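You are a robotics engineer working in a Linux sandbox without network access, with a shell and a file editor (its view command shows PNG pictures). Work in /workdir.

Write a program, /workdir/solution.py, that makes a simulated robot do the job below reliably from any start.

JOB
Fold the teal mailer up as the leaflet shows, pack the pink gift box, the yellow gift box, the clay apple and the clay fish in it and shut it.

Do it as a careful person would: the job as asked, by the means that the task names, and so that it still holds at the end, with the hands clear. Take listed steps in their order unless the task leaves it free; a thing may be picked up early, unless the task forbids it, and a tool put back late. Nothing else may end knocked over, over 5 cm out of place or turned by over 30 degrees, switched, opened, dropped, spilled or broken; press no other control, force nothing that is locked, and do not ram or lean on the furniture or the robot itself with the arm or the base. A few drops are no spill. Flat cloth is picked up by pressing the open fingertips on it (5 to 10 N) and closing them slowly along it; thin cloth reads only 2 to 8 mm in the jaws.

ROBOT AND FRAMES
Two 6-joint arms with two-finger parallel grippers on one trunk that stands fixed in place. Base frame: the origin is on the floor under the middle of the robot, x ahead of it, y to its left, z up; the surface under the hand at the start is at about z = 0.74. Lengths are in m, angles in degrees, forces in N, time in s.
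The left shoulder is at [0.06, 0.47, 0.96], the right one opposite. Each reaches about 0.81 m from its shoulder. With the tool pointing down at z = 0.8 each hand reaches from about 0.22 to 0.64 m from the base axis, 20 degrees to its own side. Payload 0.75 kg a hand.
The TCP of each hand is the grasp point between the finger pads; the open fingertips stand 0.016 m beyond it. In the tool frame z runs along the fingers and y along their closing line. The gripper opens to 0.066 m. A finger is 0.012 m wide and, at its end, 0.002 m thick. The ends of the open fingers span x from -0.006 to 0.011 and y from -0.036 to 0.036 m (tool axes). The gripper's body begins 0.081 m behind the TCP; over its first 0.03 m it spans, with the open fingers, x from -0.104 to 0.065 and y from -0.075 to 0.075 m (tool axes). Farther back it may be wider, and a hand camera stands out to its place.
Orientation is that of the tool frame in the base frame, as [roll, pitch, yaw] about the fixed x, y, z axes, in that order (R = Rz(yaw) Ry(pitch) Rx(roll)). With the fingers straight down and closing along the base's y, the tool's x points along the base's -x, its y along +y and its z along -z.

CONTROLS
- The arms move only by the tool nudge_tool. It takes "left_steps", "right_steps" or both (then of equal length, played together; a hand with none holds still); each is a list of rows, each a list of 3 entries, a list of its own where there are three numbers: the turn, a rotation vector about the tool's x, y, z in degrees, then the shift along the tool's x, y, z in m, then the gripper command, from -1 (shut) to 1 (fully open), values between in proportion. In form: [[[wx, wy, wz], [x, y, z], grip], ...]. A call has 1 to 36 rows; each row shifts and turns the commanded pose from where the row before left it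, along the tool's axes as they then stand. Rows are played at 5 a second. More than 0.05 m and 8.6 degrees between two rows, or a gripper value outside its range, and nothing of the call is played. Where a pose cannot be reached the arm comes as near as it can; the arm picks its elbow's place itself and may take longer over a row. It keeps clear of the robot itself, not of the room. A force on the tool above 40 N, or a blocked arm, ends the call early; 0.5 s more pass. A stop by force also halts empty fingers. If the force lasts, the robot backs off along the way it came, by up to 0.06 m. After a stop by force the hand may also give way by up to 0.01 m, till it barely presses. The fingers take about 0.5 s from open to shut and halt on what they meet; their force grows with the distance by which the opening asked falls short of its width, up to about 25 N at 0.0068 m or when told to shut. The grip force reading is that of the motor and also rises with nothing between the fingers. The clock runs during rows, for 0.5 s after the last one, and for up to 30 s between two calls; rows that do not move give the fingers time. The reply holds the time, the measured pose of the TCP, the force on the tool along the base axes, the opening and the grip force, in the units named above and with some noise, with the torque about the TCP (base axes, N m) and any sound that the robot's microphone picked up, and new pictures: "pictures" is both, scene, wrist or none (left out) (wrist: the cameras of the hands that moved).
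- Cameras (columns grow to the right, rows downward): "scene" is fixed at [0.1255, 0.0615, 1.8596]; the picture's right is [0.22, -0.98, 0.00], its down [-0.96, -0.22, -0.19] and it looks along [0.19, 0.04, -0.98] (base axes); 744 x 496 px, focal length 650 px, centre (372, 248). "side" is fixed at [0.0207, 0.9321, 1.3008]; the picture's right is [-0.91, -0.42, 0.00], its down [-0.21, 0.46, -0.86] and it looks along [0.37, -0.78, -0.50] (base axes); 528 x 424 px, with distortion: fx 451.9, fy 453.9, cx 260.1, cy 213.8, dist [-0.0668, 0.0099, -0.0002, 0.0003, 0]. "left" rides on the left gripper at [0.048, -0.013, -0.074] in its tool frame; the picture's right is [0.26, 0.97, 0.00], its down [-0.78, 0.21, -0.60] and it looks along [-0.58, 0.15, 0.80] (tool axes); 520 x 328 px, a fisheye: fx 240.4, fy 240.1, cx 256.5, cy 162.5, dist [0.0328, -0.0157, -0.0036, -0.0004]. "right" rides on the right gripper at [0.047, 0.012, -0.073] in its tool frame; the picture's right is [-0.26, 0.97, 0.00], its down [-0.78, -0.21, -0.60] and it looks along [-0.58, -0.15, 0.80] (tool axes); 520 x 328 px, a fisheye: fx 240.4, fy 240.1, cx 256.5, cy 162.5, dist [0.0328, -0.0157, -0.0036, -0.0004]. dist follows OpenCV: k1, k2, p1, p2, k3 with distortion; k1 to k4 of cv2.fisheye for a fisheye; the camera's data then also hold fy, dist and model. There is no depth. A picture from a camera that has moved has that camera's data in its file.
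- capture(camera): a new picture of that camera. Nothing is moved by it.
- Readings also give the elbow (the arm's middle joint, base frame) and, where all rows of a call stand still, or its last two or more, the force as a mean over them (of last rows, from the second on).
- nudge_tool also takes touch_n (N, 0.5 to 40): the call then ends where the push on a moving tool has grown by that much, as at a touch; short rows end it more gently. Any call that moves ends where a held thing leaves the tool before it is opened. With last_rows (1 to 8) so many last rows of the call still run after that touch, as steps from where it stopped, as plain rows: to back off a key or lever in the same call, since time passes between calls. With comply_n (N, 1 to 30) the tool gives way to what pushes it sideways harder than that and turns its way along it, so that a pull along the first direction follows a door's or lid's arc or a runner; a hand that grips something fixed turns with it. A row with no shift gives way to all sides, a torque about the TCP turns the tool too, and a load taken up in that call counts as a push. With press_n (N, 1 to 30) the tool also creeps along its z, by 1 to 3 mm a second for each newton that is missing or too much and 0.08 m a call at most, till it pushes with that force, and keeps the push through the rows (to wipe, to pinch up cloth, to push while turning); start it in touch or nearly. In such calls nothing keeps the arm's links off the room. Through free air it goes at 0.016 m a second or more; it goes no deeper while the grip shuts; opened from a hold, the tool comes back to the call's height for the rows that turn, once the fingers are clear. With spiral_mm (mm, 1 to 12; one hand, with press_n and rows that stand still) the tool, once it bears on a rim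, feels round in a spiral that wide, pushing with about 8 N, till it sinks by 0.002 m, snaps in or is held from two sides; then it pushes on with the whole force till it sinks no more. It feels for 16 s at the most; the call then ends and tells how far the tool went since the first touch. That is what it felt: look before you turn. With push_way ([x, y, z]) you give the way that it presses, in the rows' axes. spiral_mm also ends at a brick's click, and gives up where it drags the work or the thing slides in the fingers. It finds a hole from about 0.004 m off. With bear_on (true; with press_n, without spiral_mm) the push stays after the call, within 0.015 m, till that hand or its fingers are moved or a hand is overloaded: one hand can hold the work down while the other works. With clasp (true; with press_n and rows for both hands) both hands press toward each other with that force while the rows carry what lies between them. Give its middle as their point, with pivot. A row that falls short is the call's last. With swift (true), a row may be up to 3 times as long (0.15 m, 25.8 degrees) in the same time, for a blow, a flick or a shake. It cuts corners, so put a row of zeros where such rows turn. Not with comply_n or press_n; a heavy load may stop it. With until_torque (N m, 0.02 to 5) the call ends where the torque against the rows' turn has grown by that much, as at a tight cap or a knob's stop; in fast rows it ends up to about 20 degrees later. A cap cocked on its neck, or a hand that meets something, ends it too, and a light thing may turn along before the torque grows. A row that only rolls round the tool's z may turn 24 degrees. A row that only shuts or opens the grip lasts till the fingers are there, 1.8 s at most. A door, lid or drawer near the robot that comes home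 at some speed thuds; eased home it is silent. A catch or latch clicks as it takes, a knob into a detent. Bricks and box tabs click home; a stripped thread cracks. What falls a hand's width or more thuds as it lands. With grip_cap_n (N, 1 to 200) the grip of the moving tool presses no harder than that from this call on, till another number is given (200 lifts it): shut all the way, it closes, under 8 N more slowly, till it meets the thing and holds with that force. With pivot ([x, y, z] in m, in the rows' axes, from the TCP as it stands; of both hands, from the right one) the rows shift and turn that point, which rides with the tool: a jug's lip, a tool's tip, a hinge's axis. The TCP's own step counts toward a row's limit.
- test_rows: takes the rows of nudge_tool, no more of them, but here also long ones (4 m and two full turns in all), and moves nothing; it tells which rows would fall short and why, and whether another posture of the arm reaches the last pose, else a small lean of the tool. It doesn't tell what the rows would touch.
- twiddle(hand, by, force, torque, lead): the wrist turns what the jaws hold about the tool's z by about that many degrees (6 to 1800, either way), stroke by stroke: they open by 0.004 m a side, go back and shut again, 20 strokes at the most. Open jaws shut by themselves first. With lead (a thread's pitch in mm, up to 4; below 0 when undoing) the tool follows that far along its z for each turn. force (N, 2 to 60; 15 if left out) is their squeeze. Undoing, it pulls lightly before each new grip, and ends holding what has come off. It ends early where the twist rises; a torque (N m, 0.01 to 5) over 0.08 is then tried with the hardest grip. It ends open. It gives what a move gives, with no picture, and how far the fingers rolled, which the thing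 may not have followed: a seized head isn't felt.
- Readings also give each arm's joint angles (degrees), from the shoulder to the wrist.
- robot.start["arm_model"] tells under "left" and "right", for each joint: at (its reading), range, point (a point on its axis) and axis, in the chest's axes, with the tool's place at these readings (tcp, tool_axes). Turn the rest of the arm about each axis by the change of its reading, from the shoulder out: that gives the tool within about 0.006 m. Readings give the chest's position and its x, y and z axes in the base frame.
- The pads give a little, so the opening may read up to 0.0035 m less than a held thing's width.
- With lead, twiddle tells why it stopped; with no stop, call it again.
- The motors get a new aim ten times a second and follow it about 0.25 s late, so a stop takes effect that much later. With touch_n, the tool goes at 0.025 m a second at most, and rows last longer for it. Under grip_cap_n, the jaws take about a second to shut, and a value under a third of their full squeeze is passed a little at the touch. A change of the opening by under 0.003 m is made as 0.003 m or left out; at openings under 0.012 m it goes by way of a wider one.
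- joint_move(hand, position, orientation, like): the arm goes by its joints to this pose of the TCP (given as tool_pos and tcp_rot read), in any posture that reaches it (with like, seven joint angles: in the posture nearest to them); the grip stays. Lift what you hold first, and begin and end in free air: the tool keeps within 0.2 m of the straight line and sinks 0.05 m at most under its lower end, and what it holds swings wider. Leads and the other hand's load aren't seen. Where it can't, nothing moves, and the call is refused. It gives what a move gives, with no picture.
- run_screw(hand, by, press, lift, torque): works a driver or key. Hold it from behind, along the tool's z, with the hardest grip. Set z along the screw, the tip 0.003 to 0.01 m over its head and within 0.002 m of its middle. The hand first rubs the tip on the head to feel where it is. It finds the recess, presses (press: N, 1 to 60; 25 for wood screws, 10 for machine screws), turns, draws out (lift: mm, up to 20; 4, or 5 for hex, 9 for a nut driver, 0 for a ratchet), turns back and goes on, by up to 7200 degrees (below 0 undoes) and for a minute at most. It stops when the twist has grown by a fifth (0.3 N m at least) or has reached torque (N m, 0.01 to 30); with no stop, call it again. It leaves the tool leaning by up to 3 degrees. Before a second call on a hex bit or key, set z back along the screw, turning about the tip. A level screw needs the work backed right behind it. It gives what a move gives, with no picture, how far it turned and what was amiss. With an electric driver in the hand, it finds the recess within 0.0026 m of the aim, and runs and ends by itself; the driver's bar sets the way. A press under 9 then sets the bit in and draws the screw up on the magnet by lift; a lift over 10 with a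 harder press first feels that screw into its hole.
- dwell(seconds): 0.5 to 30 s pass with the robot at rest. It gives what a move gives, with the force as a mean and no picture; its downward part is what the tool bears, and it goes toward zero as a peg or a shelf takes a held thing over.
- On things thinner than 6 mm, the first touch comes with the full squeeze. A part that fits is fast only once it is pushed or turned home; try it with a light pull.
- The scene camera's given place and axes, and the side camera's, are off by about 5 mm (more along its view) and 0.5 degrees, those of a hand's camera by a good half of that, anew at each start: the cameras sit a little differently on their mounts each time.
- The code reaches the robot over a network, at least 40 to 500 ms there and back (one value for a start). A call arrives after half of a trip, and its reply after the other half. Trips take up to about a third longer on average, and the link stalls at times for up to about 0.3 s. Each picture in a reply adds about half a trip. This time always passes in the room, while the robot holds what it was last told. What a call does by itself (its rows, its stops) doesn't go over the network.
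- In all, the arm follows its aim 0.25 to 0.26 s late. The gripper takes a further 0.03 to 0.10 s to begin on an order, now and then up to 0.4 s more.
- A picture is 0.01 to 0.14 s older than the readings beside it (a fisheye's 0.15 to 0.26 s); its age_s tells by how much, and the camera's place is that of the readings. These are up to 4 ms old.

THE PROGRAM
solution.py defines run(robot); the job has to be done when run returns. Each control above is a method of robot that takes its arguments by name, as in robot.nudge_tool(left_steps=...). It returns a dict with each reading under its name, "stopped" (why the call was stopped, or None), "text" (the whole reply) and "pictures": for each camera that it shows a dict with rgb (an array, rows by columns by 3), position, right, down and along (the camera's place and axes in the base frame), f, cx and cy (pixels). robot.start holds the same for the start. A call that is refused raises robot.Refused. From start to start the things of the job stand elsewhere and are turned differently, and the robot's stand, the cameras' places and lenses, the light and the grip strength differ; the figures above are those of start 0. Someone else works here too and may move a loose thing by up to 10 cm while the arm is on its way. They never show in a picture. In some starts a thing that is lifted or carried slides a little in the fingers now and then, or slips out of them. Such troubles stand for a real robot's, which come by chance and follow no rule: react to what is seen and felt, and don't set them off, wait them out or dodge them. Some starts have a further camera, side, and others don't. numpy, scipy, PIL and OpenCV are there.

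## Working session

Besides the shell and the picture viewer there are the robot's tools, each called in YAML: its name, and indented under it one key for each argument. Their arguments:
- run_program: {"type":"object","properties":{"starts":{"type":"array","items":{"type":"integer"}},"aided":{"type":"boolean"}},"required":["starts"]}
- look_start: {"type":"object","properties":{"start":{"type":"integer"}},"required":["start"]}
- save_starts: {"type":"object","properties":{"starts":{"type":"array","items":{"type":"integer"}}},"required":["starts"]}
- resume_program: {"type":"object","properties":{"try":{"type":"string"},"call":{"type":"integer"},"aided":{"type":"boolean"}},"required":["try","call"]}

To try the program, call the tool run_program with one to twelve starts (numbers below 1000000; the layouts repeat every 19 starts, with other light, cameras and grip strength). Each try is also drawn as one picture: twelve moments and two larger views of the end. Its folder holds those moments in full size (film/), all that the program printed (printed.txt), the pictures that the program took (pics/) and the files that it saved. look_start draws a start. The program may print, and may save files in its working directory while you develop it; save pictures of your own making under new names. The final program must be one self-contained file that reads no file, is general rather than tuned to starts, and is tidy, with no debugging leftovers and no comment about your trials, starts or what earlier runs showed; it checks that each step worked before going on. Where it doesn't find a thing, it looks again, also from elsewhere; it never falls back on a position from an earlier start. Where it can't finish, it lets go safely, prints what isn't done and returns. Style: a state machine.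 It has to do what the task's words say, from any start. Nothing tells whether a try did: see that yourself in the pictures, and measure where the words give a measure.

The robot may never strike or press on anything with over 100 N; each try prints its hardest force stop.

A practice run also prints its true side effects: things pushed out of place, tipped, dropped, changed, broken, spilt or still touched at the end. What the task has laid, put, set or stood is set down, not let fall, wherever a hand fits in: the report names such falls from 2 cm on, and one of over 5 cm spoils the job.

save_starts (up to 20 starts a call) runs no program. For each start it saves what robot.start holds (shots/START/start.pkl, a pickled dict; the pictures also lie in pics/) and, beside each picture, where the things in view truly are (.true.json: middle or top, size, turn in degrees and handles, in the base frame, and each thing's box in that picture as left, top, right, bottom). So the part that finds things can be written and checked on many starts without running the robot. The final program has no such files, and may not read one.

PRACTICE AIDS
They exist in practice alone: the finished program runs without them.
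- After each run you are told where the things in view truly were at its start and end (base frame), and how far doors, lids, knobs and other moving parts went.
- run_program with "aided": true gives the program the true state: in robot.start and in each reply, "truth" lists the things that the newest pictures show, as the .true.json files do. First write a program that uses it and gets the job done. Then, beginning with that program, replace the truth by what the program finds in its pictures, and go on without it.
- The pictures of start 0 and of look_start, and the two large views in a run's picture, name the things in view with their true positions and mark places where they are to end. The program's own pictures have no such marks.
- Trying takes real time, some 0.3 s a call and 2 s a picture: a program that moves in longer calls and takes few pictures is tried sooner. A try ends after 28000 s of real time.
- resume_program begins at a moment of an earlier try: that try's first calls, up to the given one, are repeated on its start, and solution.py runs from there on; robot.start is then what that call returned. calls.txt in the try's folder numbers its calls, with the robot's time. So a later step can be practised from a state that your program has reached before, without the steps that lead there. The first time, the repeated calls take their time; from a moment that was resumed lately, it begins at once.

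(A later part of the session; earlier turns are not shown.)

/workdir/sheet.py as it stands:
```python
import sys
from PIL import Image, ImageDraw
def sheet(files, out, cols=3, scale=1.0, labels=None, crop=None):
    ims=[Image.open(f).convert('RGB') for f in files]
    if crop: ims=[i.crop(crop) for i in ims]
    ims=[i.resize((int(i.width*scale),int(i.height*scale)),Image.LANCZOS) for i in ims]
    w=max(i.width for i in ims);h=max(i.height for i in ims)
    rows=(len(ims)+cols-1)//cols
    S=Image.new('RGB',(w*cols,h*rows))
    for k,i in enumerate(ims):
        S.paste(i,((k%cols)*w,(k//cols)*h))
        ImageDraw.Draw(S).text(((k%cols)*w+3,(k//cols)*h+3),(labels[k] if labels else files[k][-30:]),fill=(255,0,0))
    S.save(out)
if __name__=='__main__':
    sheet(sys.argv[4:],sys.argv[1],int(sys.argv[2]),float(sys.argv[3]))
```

```bash
cd /workdir && cat src/d_folding.py src/e_closing.py
```

```text
# ---------------------------------------------------------------- folding

WALL_HOLD = vec(-46, -WALL_HINGE, 9)     # where the holding hand clamps the front wall


def finger_at(point, axes, width, toward, push=NO_PUSH):
    """The way that puts the tip of the finger which lies farther `toward` on a point."""
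    across = axes[:, 1] * np.sign(axes[:, 1] @ heading(toward))
    return Way(point - across * width / 2, axes, opening(width), push)


def on_panel(name, u, v, folds):
    """A point on the outer face of a panel, and the panel's axes."""
    frame = panel_frames(folds)[name]
    return frame(vec(u, v, 0)), frame.axes


def to_front(angle):
    """Tips a hand over toward the front of the mailer, or turns the back wall up."""
    return turn([angle, 0, 0])


def swung(point, angle):
    """Where a point of the flat lid goes as the back wall turns up."""
    hinge = vec(0, WALL_HINGE, BOARD / 2)
    return hinge + to_front(angle) @ (point - hinge)


def behind_wing(angle, u, force=0, under=None):
    """The way that lays one finger behind the wing, with the back wall turned up by `angle`."""
    normal = to_front(angle) @ UP
    axes = tool(90, 50, 180) @ about_z(-min(angle, 100))
    under = 12 * max(0, 1 - angle / 90) if under is None else under
    tip = swung(vec(u, WALL_HINGE + 128, 0), angle) - normal * under + axes[:, 1] * FULL_OPENING / 2
    return Way(tip, axes, OPEN, normal * force)


def on_inner_wall(outer, top, inner, distance):
    """A point just off the right inner wall's outer face, `distance` from its crease, and the way it gives."""
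    point, axes = on_panel("right inner", INNER_HINGE + distance, -3,
                           {"right outer": outer, "right top": top, "right inner": inner})
    return point - axes[:, 2], axes[:, 2]


def astride(u, z, width=None, push=NO_PUSH):
    """The way that holds the fingers across a side wall; they are shut if no width is given."""
    return Way(vec(u, -3, z), to_front(20) @ tool(270), SHUT if width is None else opening(width), push)


class Folder(Watcher):
    """The folding moves. Each is written for the right hand at work on the right side, the left one holding."""

    def act(self, side, work=None, hold=None, **options):
        paths = {s: [mirrored(way, side) for way in ways] for s, ways in ((side, work), (-side, hold)) if ways}
        self.go(self.mailer, paths, **options)

    def squeeze(self, side, work, hold=None, **options):
        """Like act, for closing the fingers on card that gives way, which the robot may take for a lost hold."""
        for _ in range(4):
            try:
                return self.act(side, work, hold, **options)
            except Stopped as reason:
                if "left the tool" not in str(reason):
                    raise
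                self.act(side, hold=[Way()])
        raise Stopped("the fingers found no hold")

    def where(self, side):
        """Where the fingertips of one hand are, as on the right side of the mailer."""
        return self.mailer.local(self.arms[side].pose.origin) * vec(side, 1, 1)

    def feel_table(self, side, way):
        """Sets the working hand down; returns how much higher the table is than reckoned."""
        self.act(side, [way._replace(tip=way.tip + 9 * UP, push=NO_PUSH)], step=20)
        self.act(side, [way._replace(push=-7 * UP), Way()], step=2.5)
        return self.where(side)[2] - way.tip[2]

    def aside(self, side, work=None, hold=None):
        """Turns the hands, beside the mailer, into the poses that these ways have."""
        self.act(side, work and [Way(ASIDE, work.axes, work.grip, NO_PUSH)],
                 hold and [Way(ASIDE * vec(-1, 1, 1), hold.axes, hold.grip, NO_PUSH)], by_joints=True)

    def hold_down(self, side, way, force, work=None):
        """Sets the holding hand down, and presses from where it has truly come to rest."""
        over = way.tip + vec(0, -6, 95)
        self.act(side, hold=[Way(over)])
        self.act(side, work, [Way(way.tip + 11 * UP)], step=20)
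        self.act(side, hold=[Way(way.tip, push=-5 * UP)], step=2.5)
        arm = self.arms[-side]
        arm.aim = arm.joints + arm.offsets
        self.act(side, hold=[Way(push=-force * UP * 0.7), Way(push=-force * UP), Way()])

    def let_go(self, side, work=None):
        """Takes the holding hand up and aside."""
        at = self.mailer.local(self.arms[-side].goal.origin) * vec(side, 1, 1)
        self.act(side, work, [Way(at + 6 * UP, push=NO_PUSH), Way(at + vec(-10, -6, 95)), Way(ASIDE * vec(-1, 1, 1))])

    def hold_wall(self, side, work=None):
        """Holds the mailer down by its front wall, which the fingers clamp upright."""
        holding = Way(WALL_HOLD + vec(0, -6, 91), tool(180, 12, 0), opening(60))
        self.aside(side, work and work[0], holding)
        self.act(side, hold=[holding])
        self.act(side, work, [Way(WALL_HOLD + vec(0, -4, 31)), Way(WALL_HOLD)], step=20)
        self.act(side, hold=[Way(grip=opening(width)) for width in (45, 30, 18, 8, 0, 0)])
        self.act(side, hold=[Way(push=-force * UP) for force in (8, 15, 22, 22)])

    def release_wall(self, side, work=None):
        self.act(side, hold=[Way(push=NO_PUSH), Way(grip=opening(40)), Way(), Way()])
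        self.let_go(side, work)

    def raise_front(self):
        """Lifts the front wall by its edge, then bends it far over from behind so that it stays upright."""
        steep, leaning = tool(180, 8, 90), to_front(10) @ tool(180, 35, 180)

        def at(v, z, push=NO_PUSH, axes=steep, width=FULL_OPENING):
            return finger_at(vec(24, v, z), axes, width, 270, push)

        def edge(angle, along, across):
            c, s = cosd(angle), sind(angle)
            return at(-WALL_HINGE - 58.5 * c, 58.5 * s, along * vec(0, c, -s) + across * vec(0, s, c))

        def face(angle, force):
            point, axes = on_panel("front", 24, -WALL_HINGE - 44, {"front": angle})
            return at(point[1], point[2] + 4, force * axes[:, 2], leaning, 26)

        holding = Way(vec(5, 35, 6), tool(0, 40, 0), opening(28))
        self.aside(1, at(0, 0), holding)
        self.act(1, [at(-128, 70)])
        self.hold_down(1, holding, 25, [at(-128, 15), at(-127, 0, -3 * UP)])
        self.act(1, [at(-117.5, 0, -3 * UP), Way(push=vec(0, 8, -3)), Way(push=vec(0, 16, -3)), Way(), Way()],
                 [Way(), Way(push=vec(0, -4, -25)), Way(push=vec(0, -9, -25))], step=4)
        self.act(1, [edge(1, 16, 0), edge(12, 16, 4), edge(22, 16, 4), edge(40, 14, 4)], step=1.8)
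        self.act(1, [edge(25, 10, 0), at(-125, 22)], [Way(push=vec(0, -4, -25))], step=4)
        self.look(front=15)
        self.act(1, [at(-122, 5), at(-112, 6, vec(0, 1, 0)), at(-104, 16, vec(0, 3, 1)), at(-95, 28, vec(0, 4, 1)),
                     at(-80, 38, vec(0, 4, 1), leaning, 46), at(-61, 44, vec(0, 4, 0), leaning, 26)], step=6)
        self.act(1, [face(105, 5), face(120, 5), face(135, 5), face(150, 7)], step=6)
        self.wait(10)
        self.act(1, [face(angle, 0) for angle in range(135, 59, -15)], step=12)
        self.let_go(1, [at(-90, 100, axes=leaning, width=26), Way(ASIDE)])
        self.look(front=87)

    def lift_lid(self):
        """Lifts the lid by a wing's edge until a finger fits under it, and swings it up with that finger."""
        corner, outward = vec(112, 215.4, 0), heading(71)
        steep = turn(np.cross(UP, outward) * 8) @ tool(161, 28, 161)

        def edge(angle, along=0, across=0, off=0, up=0):
            return finger_at(swung(corner + outward * off, angle) + UP * (2 + up), steep, FULL_OPENING, 71,
                             to_front(angle) @ (UP * across - outward * along))

        holding = Way(vec(5, -20, 3), tool(270), opening(60))
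        self.aside(1, edge(0), holding)
        self.act(1, [edge(0, off=9, up=70)])
        self.hold_down(1, holding, 25, [edge(0, off=9, up=15), edge(0, across=-2, off=9)])
        self.act(1, [edge(0, 0, -2), edge(0, 9, -2), Way(), Way()], step=4)
        self.act(1, [edge(0.5, 9), edge(12, 9, 2), edge(32, 9, 2)], step=3)
        self.act(1, [edge(20, 5), edge(12, off=14), edge(12, off=14, up=50)], step=8)
        self.act(1, [behind_wing(0, 155, under=-60)], by_joints=True)
        self.act(1, [behind_wing(0, 150, under=-15), behind_wing(0, 146, under=-1)], step=15)
        self.act(1, [behind_wing(0, 118, under=-1), behind_wing(6, 104, 1, 2), behind_wing(14, 96, 2)], step=6)
        self.act(1, [behind_wing(angle, u, 2.5) for angle, u in ((25, 94), (40, 96), (55, 102), (70, 108), (88, 112))],
                 step=8)
        self.act(1, [behind_wing(angle, u) for angle, u in ((70, 112), (50, 115), (35, 170))], step=14)
        self.let_go(1, [Way(ASIDE)])
        self.look(back=32, lid=12)

    def raise_back(self):
        """Bends the back wall far over, with a finger behind one of the lid's wings, so that it stays upright."""
        holding = Way(vec(-138, -12, 7), tool(0, 50, 0), OPEN)
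        self.aside(1, behind_wing(25, 0), holding)
        self.hold_down(1, holding, 28, [behind_wing(25, 170), behind_wing(25, 105)])
        self.act(1, [behind_wing(angle, 94, 2.5) for angle in (45, 60, 75, 90, 105, 120, 132, 143, 154)], step=8)
        self.wait(10)
        self.act(1, [behind_wing(angle, u) for angle, u in ((135, 95), (120, 100), (100, 110), (80, 118), (74, 170))],
                 step=12)
        self.let_go(1, [Way(ASIDE)])
        self.look(back=80)

    def fold_ears(self, side):
        """Swings the two ears of one side far in, so that they stay square to their walls."""
        def ear(end, angle, force=0, r=44, z=14):
            along, normal = vec(cosd(angle), -end * sind(angle), 0), vec(sind(angle), end * cosd(angle), 0)
            poses = ((151, 45, 195), (88, 50, 168)) if end > 0 else ((124, 48, 163), (150, 42, 168))
            axes = tool(*(np.interp(angle, (0, 148), pair) for pair in zip(*poses)))
            return Way(vec(EAR_HINGE, 60 * end, z) + along * r + normal * 5, axes, SHUT, -normal * force)

        self.hold_wall(side, [ear(1, -30, r=110, z=60)])
        for end in (1, -1):
            self.act(side, [ear(end, 0, r=72, z=25), ear(end, -32, r=68), ear(end, -32)], step=20)
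            self.act(side, [ear(end, angle, 2.5) for angle in (-15, 0, 20, 40, 60, 80, 100, 120, 135, 148)], step=8)
            self.wait(8)
            self.act(side, [ear(end, angle) for angle in (120, 95, 70)] + [ear(end, 40, r=90, z=30)], step=15)
        self.release_wall(side, [Way(ASIDE)])
        self.look(**{f"{SIDES[side]} {end} ear": 90 for end in ENDS.values()})

    def set_back_wall(self, side):
        """Nudges the back wall upright again, which the ears have pushed out."""
        self.act(side, [behind_wing(76, 170), behind_wing(76, 105)], step=20)
        self.act(side, [behind_wing(104, 105, 1.5)] + [Way()] * 4, step=8)
        self.act(side, [behind_wing(82, 108), behind_wing(82, 170), Way(ASIDE)], step=20)

    def raise_side(self, side):
        """Lifts the mailer to get a finger under a side wall, then breaks the wall's three creases with it."""
        def flat(u, z):
            return finger_at(vec(u, -3, z), tool(90, 42, 180), FULL_OPENING, 0)

        def under(outer, top, inner, distance, force, lean):
            point, normal = on_inner_wall(outer, top, inner, distance)
            return finger_at(point, tool(90, lean, 180), FULL_OPENING, 0, normal * force)

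        self.aside(side, flat(0, 0))
        self.act(side, [flat(250, 40), flat(240, 12)], [Way(push=NO_PUSH), Way(WALL_HOLD + 34 * UP)], step=8)
        self.act(side, [flat(230, 4), flat(194, 4)], step=8)
        self.act(side, hold=[Way(WALL_HOLD)], step=6)
        self.act(side, hold=[Way(push=-force * UP) for force in (8, 15, 22, 22)])
        self.act(side, [under(outer, 20, 10, 22, 2, lean)
                        for outer, lean in ((20, 42), (32, 42), (45, 42), (60, 45), (75, 48))], step=6)
        self.act(side, [under(90, 22, 12, 16, 6, 50), under(90, 45, 15, 14, 8, 50), under(90, 68, 15, 13, 9, 50)], step=4)
        self.act(side, [under(90, 90, 15, 10, 12, 45), Way(), Way(), under(90, 90, 35, 15, 9, 35),
                        under(90, 90, 50, 17, 8, 28), Way()], step=3)
        self.act(side, [under(90, 70, 35, 20, 0, 40), under(75, 55, 25, 20, 0, 45), under(40, 45, 20, 20, 0, 45),
                        Way(ASIDE)], step=12)

    def roll_side(self, side):
        """Stands the outer wall against the ears and rolls the inner wall over them, down into the mailer."""
        def over(outer, top, inner, distance, force, lean, width=None):
            point, normal = on_inner_wall(outer, top, inner, distance)
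            return finger_at(point + vec(1, 0, 0), to_front(20) @ tool(270, lean, 180), width or 98 - point[0], 180,
                             normal * force)

        self.aside(side, over(40, 40, 30, 20, 0, 15, 45))
        self.act(side, [Way(vec(185, -3, 95)), over(38, 50, 25, 14, 0, 15, 45)], step=20)
        self.act(side, [over(55, 52, 25, 14, 1, 15, 45), over(75, 56, 28, 17, 2, 15, 45),
                        over(90, 60, 30, 20, 3, 15, 40)], step=6)
        self.act(side, [over(90, 80, 42, 22, 5, 12), over(90, 90, 55, 26, 5, 6)], step=3)
        self.act(side, [astride(81, 36, 34), astride(80, 10, 36), Way()], step=4)

    def seat_tabs(self, side):
        """Pinches the inner wall's foot over the slots and presses the wall home; tells whether it clicked."""
        clicks = self.clicks
        for way in (astride(83, 10, 26), astride(85, 11, 20), astride(90, 12)):
            self.squeeze(side, [way, Way(), Way(), Way()])
        self.squeeze(side, [Way()] * 4, grip_cap_n=10)
        wall = self.where(side)[0]
        self.squeeze(side, [Way(push=-10 * UP), astride(wall, 9, push=-20 * UP)] + [Way()] * 5)
        self.act(side, [astride(wall, 10, 30), Way(), Way(), Way()], grip_cap_n=200)
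        self.act(side, [astride(wall, 78, 30)], step=15)
        self.act(side, [astride(wall - 2, 76), Way(), Way(), Way()])
        self.act(side, [astride(wall - 2, 64, push=-3 * UP), Way()], step=2.5)
        self.act(side, [Way(push=-force * UP) for force in (8, 13, 18, 22, 26, 26, 26)])
        self.act(side, [Way(push=NO_PUSH), astride(wall, 85)], step=15)
        return self.clicks - clicks

    def open_lid(self, side, far=-28):
        """Bends the lid back, out of the way, with the fingers astride its edge."""
        def front(lid, u=68, gap=0.0, force=0):
            frame = panel_frames({"back": 88, "lid": lid})["lid"]
            axes = tool(90, 50, 180) @ about_z(-90 - 0.6 * lid)
            return finger_at(frame(vec(u, LID_HINGE + 72, BOARD + gap)), axes, FULL_OPENING, 270,
                             -frame.axes[:, 2] * force)

        self.aside(side, front(5))
        self.act(side, [front(5, 160, 32), front(5, gap=32)], step=20)
        self.act(side, [front(lid, force=3) for lid in np.linspace(5, far, 4)], step=8)
        self.wait(3)
        self.act(side, [front(-5, gap=28), front(-5, 160, 28), Way(ASIDE)], step=20)


# ---------------------------------------------------------------- shutting

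LEVEL = tool(0, 74, 180)                 # fingers nearly level, pointing in from the right and closing along v
BACK_SET = 88.0                          # where the latched side walls hold the back wall
LID_LENGTH = TUCK_HINGE - LID_HINGE


def on_lid(lid, u, height, ahead):
    """A point `height` from the lid's hinge and `ahead` of its middle plane, toward the inside."""
    return panel_frames({"back": BACK_SET, "lid": lid})["lid"](vec(u, LID_HINGE + height, BOARD / 2 + ahead))


def along_lid(lid):
    return to_front(BACK_SET + lid - 90) @ LEVEL


class Closer(Folder):
    """The moves that fold the lid's flaps and shut it."""

    def bend_tuck(self, side):
        """Pinches the tuck flap from the side and turns it about its crease."""
        lid = self.folds["lid"]

        def flap(tuck, u, width):
            tip = on_lid(lid, u, LID_LENGTH + 30 * cosd(tuck), 30 * sind(tuck))
            return Way(tip, to_front(BACK_SET + lid + tuck - 90) @ tool(0, 90, 180), opening(width), NO_PUSH)

        tuck = self.folds["tuck"]
        self.aside(side, flap(tuck, 0, 60))
        self.act(side, [flap(tuck, 150, 60), flap(tuck, 42, 60)])
        self.squeeze(side, [flap(tuck, 42, width) for width in (45, 30, 15, 0, 0, 0)])
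        self.squeeze(side, [flap(angle, 42, 0) for angle in np.linspace(tuck, 108, 9)[1:]])
        self.wait(4)
        self.squeeze(side, [flap(angle, 42, 0) for angle in (90, 75, 62)])
        self.act(side, [flap(62, 42, 24), Way(), Way()])
        self.act(side, [flap(62, 150, 24), Way(ASIDE)])

    def flatten_wing(self, side):
        """Pushes one wing round with a finger, and pinches it flat against the lid."""
        lid = self.folds["lid"]

        def wing(angle, gap=2.5, force=4):
            give = np.interp(angle, (0, 15, 45, 90, 135, 150), (0, 13, 15, 11, 5, 3))
            ahead = 35 * sind(angle) - gap * cosd(angle) + give
            width = max(44 * (angle <= 90), ahead + 6)
            tip = on_lid(lid, WING_HINGE + 35 * cosd(angle) + gap * sind(angle), 45, ahead - width / 2)
            return Way(tip, along_lid(lid), opening(width), -force * vec(sind(angle), cosd(angle), 0))

        start = wing(0, 26, 0)
        self.aside(side, start)
        self.act(side, [start._replace(tip=start.tip + vec(50, 0, 0)), start])
        self.act(side, [wing(0, force=0), wing(15), wing(30), wing(45)], step=6)
        self.act(side, [wing(angle) for angle in (60, 75, 90)], step=6)
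        self.squeeze(side, [wing(angle) for angle in (105, 120, 135)], step=5)
        self.squeeze(side, [wing(150, force=0), Way(on_lid(lid, 48, 47, 2), grip=SHUT)] + [Way()] * 3, step=5)
        self.wait(10)

    def free_wing(self, side, lid):
        """Slides the fingers off a flattened wing."""
        self.act(side, [Way(on_lid(lid, 48, 47, 5), along_lid(lid), opening(22), NO_PUSH), Way(), Way()])
        self.act(side, [Way(on_lid(lid, 70, 49, 8), grip=opening(34)), Way(on_lid(lid, 100, 52, 8))], step=8)
        self.act(side, [Way(on_lid(lid, 150, 52, 8)), Way(ASIDE)])

    def tip_lid(self, side, far=48):
        """Swings the lid forward while it is pinched, bearing down on the mailer through it."""
        self.squeeze(side, [Way(on_lid(lid, 48, 47, 2), along_lid(lid), push=-7 * UP)
                            for lid in np.linspace(self.folds["lid"], far, 7)], step=6, swing=5)
        self.wait(5)
        self.squeeze(side, [Way(on_lid(lid, 48, 47, 2), along_lid(lid), push=-3 * UP) for lid in (40, 30)], step=6)

    def tuck_in(self, side):
        """Forks the lid's front edge, one fingertip on the lid and one on the tuck flap, and leads the flap in."""
        upright = tool(180, 16, 180)

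        def fork(lid, tuck, reach=35, lift=0.0, down=0, back=0):
            tilt = BACK_SET + lid - 90
            down_lid, down_tuck = vec(0, sind(tilt), -cosd(tilt)), vec(0, -sind(tilt + tuck), cosd(tilt + tuck))
            front = on_lid(lid, -42, LID_LENGTH, 0) + down_tuck * reach + to_front(-90) @ down_tuck * 2
            rear = on_lid(lid, -42, LID_LENGTH, -2)
            if tilt > (180 - tuck) / 2:
                rear = rear + down_lid * reach
            else:
                rear = rear + down_lid * max(0, (rear - front)[2]) / cosd(tilt)
                rear = vec(-42, rear[1] + 2, front[2])
            across = rear - front
            return Way((front + rear) / 2 + lift * UP, to_front(bearing(across[1:])) @ upright,
                       opening(np.linalg.norm(across)), vec(0, back, -down))

        def press(lid, reach, lean, force):
            return finger_at(on_lid(lid, -42, LID_LENGTH - reach, -2), to_front(lean) @ upright, FULL_OPENING, 90,
                             -force * UP)

        def stop(gap, force=0, u=-62, z=40):
            return Way(vec(u, WALL_HINGE + 11 + gap, z), to_front(-22) @ tool(90, 50, 0), SHUT, vec(0, -force, 0))

        lid, tuck = self.folds["lid"], self.folds["tuck"]
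        self.aside(side, fork(lid, tuck), stop(0))
        self.act(side, [Way(ASIDE + 80 * UP), fork(lid, tuck, lift=30), fork(lid, tuck, lift=8)],
                 [stop(30, u=-200, z=100)])
        self.act(side, [fork(angle, tuck + 6, down=2) for angle in np.linspace(lid, 54, 5)], step=5,
                 fo={'lid':52,'tuck':72})
        self.act(side, hold=[stop(24, u=-90, z=50), stop(12), stop(0), Way()], step=12)
        self.squeeze(side, [fork(54, angle, down=3, back=force) for angle, force in ((80, 2), (95, 4), (108, 4), (120, 4))],
                     [stop(0, force) for force in (2, 4, 4, 4)], step=4, swing=4, fo={'tuck':115})
        self.squeeze(side, [fork(angle, 120, down=4, back=4) for angle in (60, 66)], step=3, fo={'lid':66})
        self.squeeze(side, [fork(74, 112, 25, down=4, back=2)], [stop(0, 2)], step=3, fo={'lid':74,'tuck':105})
        self.act(side, [press(75, 25, 15, 4), Way()], [stop(0)], step=4, fo={'tuck':100})
        self.act(side, [press(82, 28, 8, 5), press(92, 30, 0, 6)], step=4, fo={'lid':90,'tuck':90})
        self.act(side, [press(92, 30, 0, 12), Way(), Way()], [stop(20), stop(30, u=-200, z=100), Way(ASIDE * vec(-1, 1, 1))])
        self.wait(10)
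        self.act(side, [Way(push=NO_PUSH), Way(vec(-20, -55, 110)), Way(ASIDE)])
```

```bash
cd /workdir && cat dev.py solution.py lg pv pl dr
```

```text
"""dev harness: loads src/*.py into one namespace, logs, keeps state for resume, reads truth"""
import glob,pickle,json,os,copy,sys
for _f in sorted(glob.glob('/workdir/src/*.py')): exec(compile(open(_f).read(),_f,'exec'))
A=np.array
CAL={5:{1:[.7,.42,-.12,-1.87,-.49,4.99],-1:[-2.34,-.83,.86,6.52,.29,5.32]},14:{1:[.07,.43,-.49,-1.85,2.13,-1.78],-1:[.76,-.36,.29,-.91,-1.2,-.97]}}
def pname(n):
    n=n.replace('teal mailer ','')
    for a,b in((' wall top',' top'),(' wall',''),('lid wing','wing'),(' flap','')): n=n.replace(a,b)
    return n
def ab(k): return {'base':'B','front':'F','back':'K','lid':'L','tuck':'T'}.get(k) or ''.join(w[0] for w in k.split())
class Spy:
    """wraps the robot: counts calls, keeps the truth"""
    def __init__(s,robot,n=0,T=None):
        s.r=robot; s.n=n; s.T=T or {}; s.start=robot.start; s.Refused=getattr(robot,'Refused',Exception); s.see(robot.start)
    def see(s,r):
        if r.get('truth'): s.fresh=set()
        for t in r.get('truth',[]): k=pname(t['name']); s.T[k]=t; s.fresh.add(k)
    fresh=set()
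    def __getattr__(s,k):
        f=getattr(s.r,k)
        def g(**a):
            r=f(**a); s.last=r; s.n+=1; s.see(r); return r
        return g
    def folds(s): return {k:t['now'] for k,t in s.T.items() if 'now' in t}
    def frame(s):
        m=s.T['teal mailer']; return Frame.on_table(m['centre'][0]*1e3,m['centre'][1]*1e3,m['yaw'])
def hand_parts(w):
    box=lambda x,y,z:A([[a,b,c] for a in x for b in y for c in z],float); P={}
    for s in(1,-1):
        y=w/2
        P['fin%+d'%s]=np.vstack([box((-3.5,8.5),(s*y,s*(y+2)),(16,)),box((-23,28),(s*y,s*(y+25)),(-50,-60))])
        P['root%+d'%s]=box((-18,20),(s*(y+2),s*(y+22)),(-60,-81))
    P['rail']=box((-32,22),(-75,75),(-81,-90)); P['rail2']=box((-32,-10),(-75,75),(-90,-111)); P['body']=box((-30,25),(-25,25),(-90,-135))
    P['d405']=box((-21,21),(-21,21),(-23,0))@about_y(25).T+[-82.5,0,-104]; P['mount']=box((-70,-30),(-15,15),(-110,-130))
    P['fish']=box((36,65),(-25,25),(-68,-95)); P['wrist']=box((-28,28),(-32,32),(-135,-215))
    return {k:p-TIP for k,p in P.items()}
from scipy.spatial import ConvexHull
def _grid(P,ds=3.):
    o=P.outline; lo,hi=o.min(0),o.max(0); g=np.stack(np.meshgrid(np.arange(lo[0],hi[0],ds*2),np.arange(lo[1],hi[1],ds*2)),-1).reshape(-1,2)
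    g=g[[cv2.pointPolygonTest(o[:,:2].astype(np.float32),tuple(map(float,p)),False)>=0 for p in g]]
    e=np.vstack([a+(b-a)*np.linspace(0,1,int(np.linalg.norm(b-a)/ds)+2)[:,None] for a,b in zip(o,np.roll(o,1,0))])
    return np.vstack([np.c_[g,np.full(len(g),1.5)],e])
GRID={k:_grid(P) for k,P in PANELS.items()}
_H={}
def hulls(w):
    w=round(w)
    if w not in _H:
        o={}
        for k,p in hand_parts(w).items():
            h=ConvexHull(p); E={tuple(sorted((s[i],s[j]))) for s in h.simplices for i,j in((0,1),(1,2),(0,2))}
            o[k]=(h.equations,np.vstack([p[a]+(p[b]-p[a])*np.linspace(0,1,9)[:,None] for a,b in E]))
        _H[w]=o
    return _H[w]
def clear(pose,w,folds,other=None,lim=8,table=True):
    """clearances under lim of a hand (tip frame in the mailer frame) to panels, table, other hand"""
    F=panel_frames(folds); out={}
    for k,(eq,pts) in hulls(w).items():
        if table: out[k,'table']=pose(pts)[:,2].min()
        for n in PANELS: out[k,ab(n)]=(pose.local(F[n](GRID[n]))@eq[:,:3].T+eq[:,3]).max(1).min()-1.5
        if other:
            for n,(_,p2) in hulls(other[1]).items(): out[k,'O'+n]=(pose.local(other[0](p2))@eq[:,:3].T+eq[:,3]).max(1).min()
    return ' '.join('%s/%s:%.0f'%(a,b,d) for (a,b),d in sorted(out.items(),key=lambda x:x[1]) if d<lim)
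# ---- path-wide clearance check (dry runs)
G4={k:_grid(P,4.) for k,P in PANELS.items()}; _E={}
def eqs(w):
    w=round(w)
    if w not in _E:
        H=hulls(w); E=[np.unique(e.round(4),axis=0) for e,_ in H.values()]
        _E[w]=(list(H),np.vstack(E),np.cumsum([0]+[len(e) for e in E[:-1]]),[p for _,p in H.values()])
    return _E[w]
def gaps(pose,w,P):
    """(parts x) least distance and index of the nearest point"""
    names,E,idx,_=eqs(w); L=pose.local(P); m=np.flatnonzero((np.abs(L[:,0]+20)<125)&(np.abs(L[:,1])<110)&(L[:,2]<35))
    if not len(m): return np.full(len(names),35.),np.zeros(len(names),int)
    d=np.maximum.reduceat(L[m]@E[:,:3].T+E[:,3],idx,axis=1); return np.minimum(d.min(0),35),m[d.argmin(0)]
def sweep(s,rows,M,fo0,fo1,lim=7,flim=0):
    n=len(next(iter(rows.values()))); worst={}; I=M.inverse()
    def note(k,d,i):
        if d<worst.get(k,(1e9,))[0]: worst[k]=(d,i)
    for i in range(n):
        t=i/max(n-1,1); F=panel_frames({k:fo0.get(k,0)+(fo1.get(k,0)-fo0.get(k,0))*t for k in {*fo0,*fo1}})
        P=np.vstack([F[k](G4[k]) for k in PANELS]); who=np.concatenate([[ab(k)]*len(G4[k]) for k in PANELS])
        st={k:(rows[k][i] if k in rows else (a.aim,a.grip)) for k,a in s.arms.items()}
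        pose={k:I@s.arms[k].tip_at(st[k][0]) for k in st}; W={k:(st[k][1]+1)*33 for k in st}
        for k in st:
            h='R' if k>0 else 'L'; names,_,_,pts=eqs(W[k]); d,j=gaps(pose[k],W[k],P)
            for nm,x,y,p in zip(names,d,j,pts):
                note((h,nm,who[y]),x-1.5,i); w=M(pose[k](p))
                if not nm.startswith('fin'): note((h,nm,'table'),w[:,2].min()-TABLE,i)
                note((h,nm,'stand'),np.maximum(w[:,0]-180,w[:,2]-833).min()-8,i)
            pt=I(s.arms[k].chain(st[k][0])[1]); seg=pt[2]+(pt[3]-pt[2])*np.linspace(0,1,12)[:,None]
            note((h,'forearm','card'),np.linalg.norm(P[::5,None]-seg,axis=2).min()-45,i)
            m=np.ptp(s.arms[k].range,axis=1)/2-np.abs(st[k][0]-s.arms[k].range.mean(1)); note((h,'joint',str(m.argmin())),m.min()-1,i)
        d,_=gaps(pose[1],W[1],pose[-1](np.vstack(eqs(W[-1])[3])))
        for nm,x in zip(eqs(W[1])[0],d): note(('R',nm,'hand'),x-3,i)
    return ' '.join('%s.%s/%s:%.0f@%d'%(*k,d,i) for k,(d,i) in sorted(worst.items(),key=lambda x:x[1][0]) if d<(flim if k[1].startswith('fin') and k[2] not in('hand','stand') else lim))+' [%d]'%n

V=vec
def harness(Base):
    class X(Base):
        """the real program, logged, with its state kept for resuming and the truth beside its estimates"""
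        snap=None; dry=False
        def __init__(s,robot,resume=None):
            s.hist={}; s.f=open('log.txt','w',buffering=1)
            if resume:
                H=pickle.load(open(glob.glob('/workdir/runs/%s*/hist.pkl'%resume[0])[0],'rb')); T,d=pickle.loads(H[resume[1]])
                s.hist={k:v for k,v in H.items() if k<=resume[1]}; s.__dict__.update(d); s.robot=Spy(robot,resume[1],T); s.reply=robot.start
            else: Base.__init__(s,Spy(robot))
        def log(s,*a): print(*a,file=sys.stdout if s.dry else s.f)
        def save(s):
            if s.dry: return
            s.hist[s.robot.n]=pickle.dumps((s.robot.T,{k:v for k,v in s.__dict__.items() if k not in('robot','hist','f','reply','snap') and not callable(v) or k=='shape'}))
            pickle.dump(s.hist,open('hist.pkl','wb'))
        def tag(s):
            f=sys._getframe(2)
            while f.f_code.co_name in('go','act','squeeze','both','aside','glance','look','move','wait','hold_down','let_go'): f=f.f_back
            return '%s:%d'%(f.f_code.co_name[:10],f.f_lineno)
        def angles(s):
            T=s.robot.T
            if 'teal mailer' not in T: return ''
            m=T['teal mailer']
            return 'M%s y%d t%d '%(np.round(A(m['centre'])*1e3).astype(int).tolist(),m['yaw'],m['tilt'])+' '.join('%s=%.0f'%(ab(k),t['now']) for k,t in sorted(T.items()) if k in s.robot.fresh and abs(t.get('now',0))>0.7)
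        def move(s,F,ways,fo=None,**kw):
            tag=s.tag()
            if s.dry:
                rows=s.trace(F,ways,**{k:v for k,v in kw.items() if k in('step','swing','by_joints')}); s.rows=getattr(s,'rows',0)+len(next(iter(rows.values())))+4
                if s.shape: print(tag,sweep(s,rows,s.mailer,s.folds,s.folds),*[rows[k][-1][0].round().astype(int).tolist() for k in rows])
                for k,r in rows.items(): TRACE.extend((tag,k,q,g) for q,g,_ in r)
                return Base.move(s,F,ways,**kw)
            ok=Base.move(s,F,ways,**kw); s.save(); o='%d %s'%(s.robot.n,tag)
            for k in ways:
                a=s.arms[k]; p=F.local(a.pose.origin)
                o+=' %s%s e%s F%s w%.0f'%('R' if k>0 else 'L',p.round().astype(int).tolist(),(p-F.local(a.goal.origin)).round().astype(int).tolist(),(a.force@F.axes).round().astype(int).tolist(),a.width)
            ex=[l[:90] for l in s.reply['text'].split('\n') if not l.startswith(('time','left_','right_','chest','stops so')) and 'joints allow' not in l]
            if s.snap:
                fr=set(); reply=s.reply
                for c in s.snap.split(): s.robot.capture(camera=c); fr|=s.robot.fresh; s.save()
                s.robot.fresh=fr; o+=' | '+s.angles()
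            s.log(o.replace(', ',','),ex or '','' if ok else 'STOPPED'); return ok
        def wait(s,t):
            if not s.dry: Base.wait(s,t); s.save()
        def play(s,c,**k):
            if not s.dry: return Base.play(s,c,**k)
            for a in s.arms.values(): a.joints=a.aim-a.offsets
            return True
        def view(s,camera):
            if s.dry: return None
            v=Base.view(s,camera); v.picture=s.robot.last['pictures'][camera]; v.fresh=set(s.robot.fresh); v.start=v.pose; s.save(); return v
        def dump(s,kind,views,**k):
            pickle.dump(dict(T=s.robot.T,fresh=set().union(*[v.fresh for v in views]),views=[(v.picture,v.camera,v.arm,v.joints,v.start) for v in views],**k),open('%s%03d.pkl'%(kind,s.robot.n),'wb'))
        def calibrate(s,views):
            s.dump('cal',views,shape=s.shape); g=Base.calibrate(s,views); s.save()
            s.log(s.robot.n,'CAL good %.2f'%g,s.mailer.origin.round(1),round(s.mailer.yaw,1),s.angles(),*[e.round(1).tolist() for e in s.errors.values()]); return g
        def glance(s,cameras,ranges=None):
            if s.dry: return []
            before=s.shape; views=Base.glance(s,cameras,ranges); s.dump('look',views,shape=before,ranges=ranges); s.save()
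            s.robot.fresh=set().union(*[v.fresh for v in views])
            s.log(s.robot.n,'LOOK',s.tag(),'%.0f,%.0f,%.1f'%(*s.mailer.origin[:2],s.mailer.yaw),' '.join('%s=%.0f'%(ab(k),a) for k,a in sorted(s.folds.items()) if abs(a)>1.5),'mis',*['%.2f'%v.misfit(s.shape) for v in views],'\n      TRUE',s.angles(),'t=%.0f'%s.reply['time'])
            return views
    return X
TRACE=[]
class DryBot:
    def __init__(s,i=14): s.start=pickle.load(open('/workdir/shots/%d/start.pkl'%i,'rb'))
    def __getattr__(s,k): return lambda **a:{}
def dryjob(Base,x=378,y=0,yaw=-90,i=14,**folds):
    os.makedirs('/tmp/dry',exist_ok=True); os.chdir('/tmp/dry')
    d=harness(Base)(DryBot(i)); d.dry=True; d.shape=Shape(Frame.on_table(x,y,yaw),folds); return d
def load(f):
    d=pickle.load(open(f,'rb')); vs=[]
    for p,c,arm,j,pose in d['views']:
        v=View(p); v.camera,v.arm,v.joints,v.pose,v.picture=c,arm,j,pose,p; vs.append(v)
    d['views']=vs; return d
MID={'front':(0,-88.3),'back':(0,88.6),'lid':(0,175.7),'tuck':(0,259.5)}
for _s,_n in SIDES.items(): MID.update({_n+' outer':(_s*122.7,0),_n+' top':(_s*155.6,0),_n+' inner':(_s*188.3,0),_n+' wing':(_s*107,177),_n+' front ear':(_s*117,-87.5),_n+' back ear':(_s*117,87.5)})
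def true_flat(T):
    K=[k for k in MID if k in T and abs(T[k]['now'])<1]; m=T['teal mailer']; P=A([(*MID[k],0) for k in K]); Q=A([T[k]['centre'][:2] for k in K])*1e3
    r=least_squares(lambda x:np.r_[(Frame.on_table(*x)(P)[:,:2]-Q).ravel(),2*(x[:2]-A(m['centre'][:2])*1e3)],[m['centre'][0]*1e3,m['centre'][1]*1e3,m['yaw']],loss='soft_l1'); return r.x,r.fun.std()
import sys; sys.path.insert(0,'/workdir')
from dev import *
def run(robot):
    d=harness(Watcher)(robot)
    d.both(Frame.on_table(0,0,-90),[Way(V(480,310,240),tool(90))],by_joints=True)
    v=d.view('scene'); d.shape=search(v,Shape(Frame.on_table(360,0,-90),{}),range(-180,180,6),250)
    d.log({n:v.spot(n) is not None for n in THINGS})
    d.gauge(); d.look()
#!/bin/bash
r=$(ls -d /workdir/runs/${1:-}* | tail -1); echo $r; cat $r/log.txt | cut -c1-${2:-260}; tail -5 $r/printed.txt
#!/bin/bash
# pv cam cols scale [run] [from] [to]
r=$(ls -d /workdir/runs/${4:-}* | tail -1)
cd $r/pics; python3 /workdir/sheet.py /workdir/view/$1.png $2 $3 $(ls *_$1.png | sed -n "${5:-2},${6:-\$}p")
#!/bin/bash
# pl cam n [extra cams]: sheet of the last n pictures of cam in the last run
r=$(ls -d /workdir/runs/* | tail -1); cd $r/pics; c=$1; n=$2; shift 2
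python3 /workdir/sheet.py /workdir/view/p.png 3 1 $(ls *_$c.png | tail -$n) $(for e in "$@"; do ls *_$e.png | tail -1; done)
#!/bin/bash
cd /workdir; python3 solution.py 2>&1 | sed -E 's/[LR].fin[+-]1\/(B|F):-[012]@[0-9]* ?//g' | grep -E '@|Error|Trouble|File "/workdir/src/[d-z]' | cut -c1-${1:-170}
```

```bash
cd /workdir && ls shots/0 shots/0/pics && python3 sheet.py view/all.png 4 0.62 $(for i in $(seq 0 18); do ls shots/$i/pics/*scene.png; done) && cat t1.py && cat t3.py
```

```text
shots/0:
pics
start.pkl

shots/0/pics:
000_left.json
000_left.png
000_left.true.json
000_right.json
000_right.png
000_right.true.json
000_scene.json
000_scene.png
000_scene.true.json
000_side.json
000_side.png
000_side.true.json
from dev import *
import time
ims=[]
for i in range(19):
    st=pickle.load(open(f'shots/{i}/start.pkl','rb')); t=time.time(); v=View(st['pictures']['scene'])
    T={t['name']:t for f in glob.glob(f'shots/{i}/pics/*.true.json') for t in (lambda j:j if isinstance(j,list) else j['things'])(json.load(open(f)))}
    s=search(v,Shape(Frame.on_table(360,0,-90),{}),range(-180,180,6),250); s,d=follow([v],s,{},{}); m=T['teal mailer']
    o='%2d err %s %.1f misfit %.3f'%(i,(s.mailer.origin[:2]-A(m['centre'][:2])*1e3).round(),wrap(s.mailer.yaw-m['yaw']),v.misfit(s))
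    for n in THINGS:
        for c in('scene','left','right'):
            w=v if c=='scene' else View(st['pictures'][c]); g=w.spot(n)
            if g: o+=' %s%s%s%d'%(n.replace('clay ','')[0],c[0].upper(),(g.place[:2]-A(T[n]['centre'][:2])*1e3).round().astype(int).tolist(),wrap(g.heading-T[n]['yaw']-90*(n!='clay apple'),180))
    print(o.replace(', ',','),'%.1fs'%(time.time()-t))
    im=np.zeros(v.red.shape+(3,),np.uint8)+128; im[v.dark]=0; im[v.table]=(170,205,215); im[v.teal]=(128,128,0)
    for n,c in zip(THINGS,((255,0,255),(0,255,255),(255,0,0),(0,0,255))): im[v.shows(THINGS[n].hue)&~v.dark]=c
    ims.append(cv2.resize(im,(490,327),interpolation=cv2.INTER_AREA))
ims.append(ims[0]*0); cv2.imwrite('view/p.png',np.vstack([np.hstack(ims[k:k+4]) for k in range(0,20,4)]))
from dev import *
for y in(-150,0,160):
    d=dryjob(Watcher,350,y,-90)
    d.both(Frame.on_table(0,0,-90),[Way(V(480,310,240),tool(90))],by_joints=True)
    stance = Frame.on_table(350, np.clip(y * 0.7, -110, 110), -90)
    for way in GAUGING: d.both(stance,[way],by_joints=True)
```

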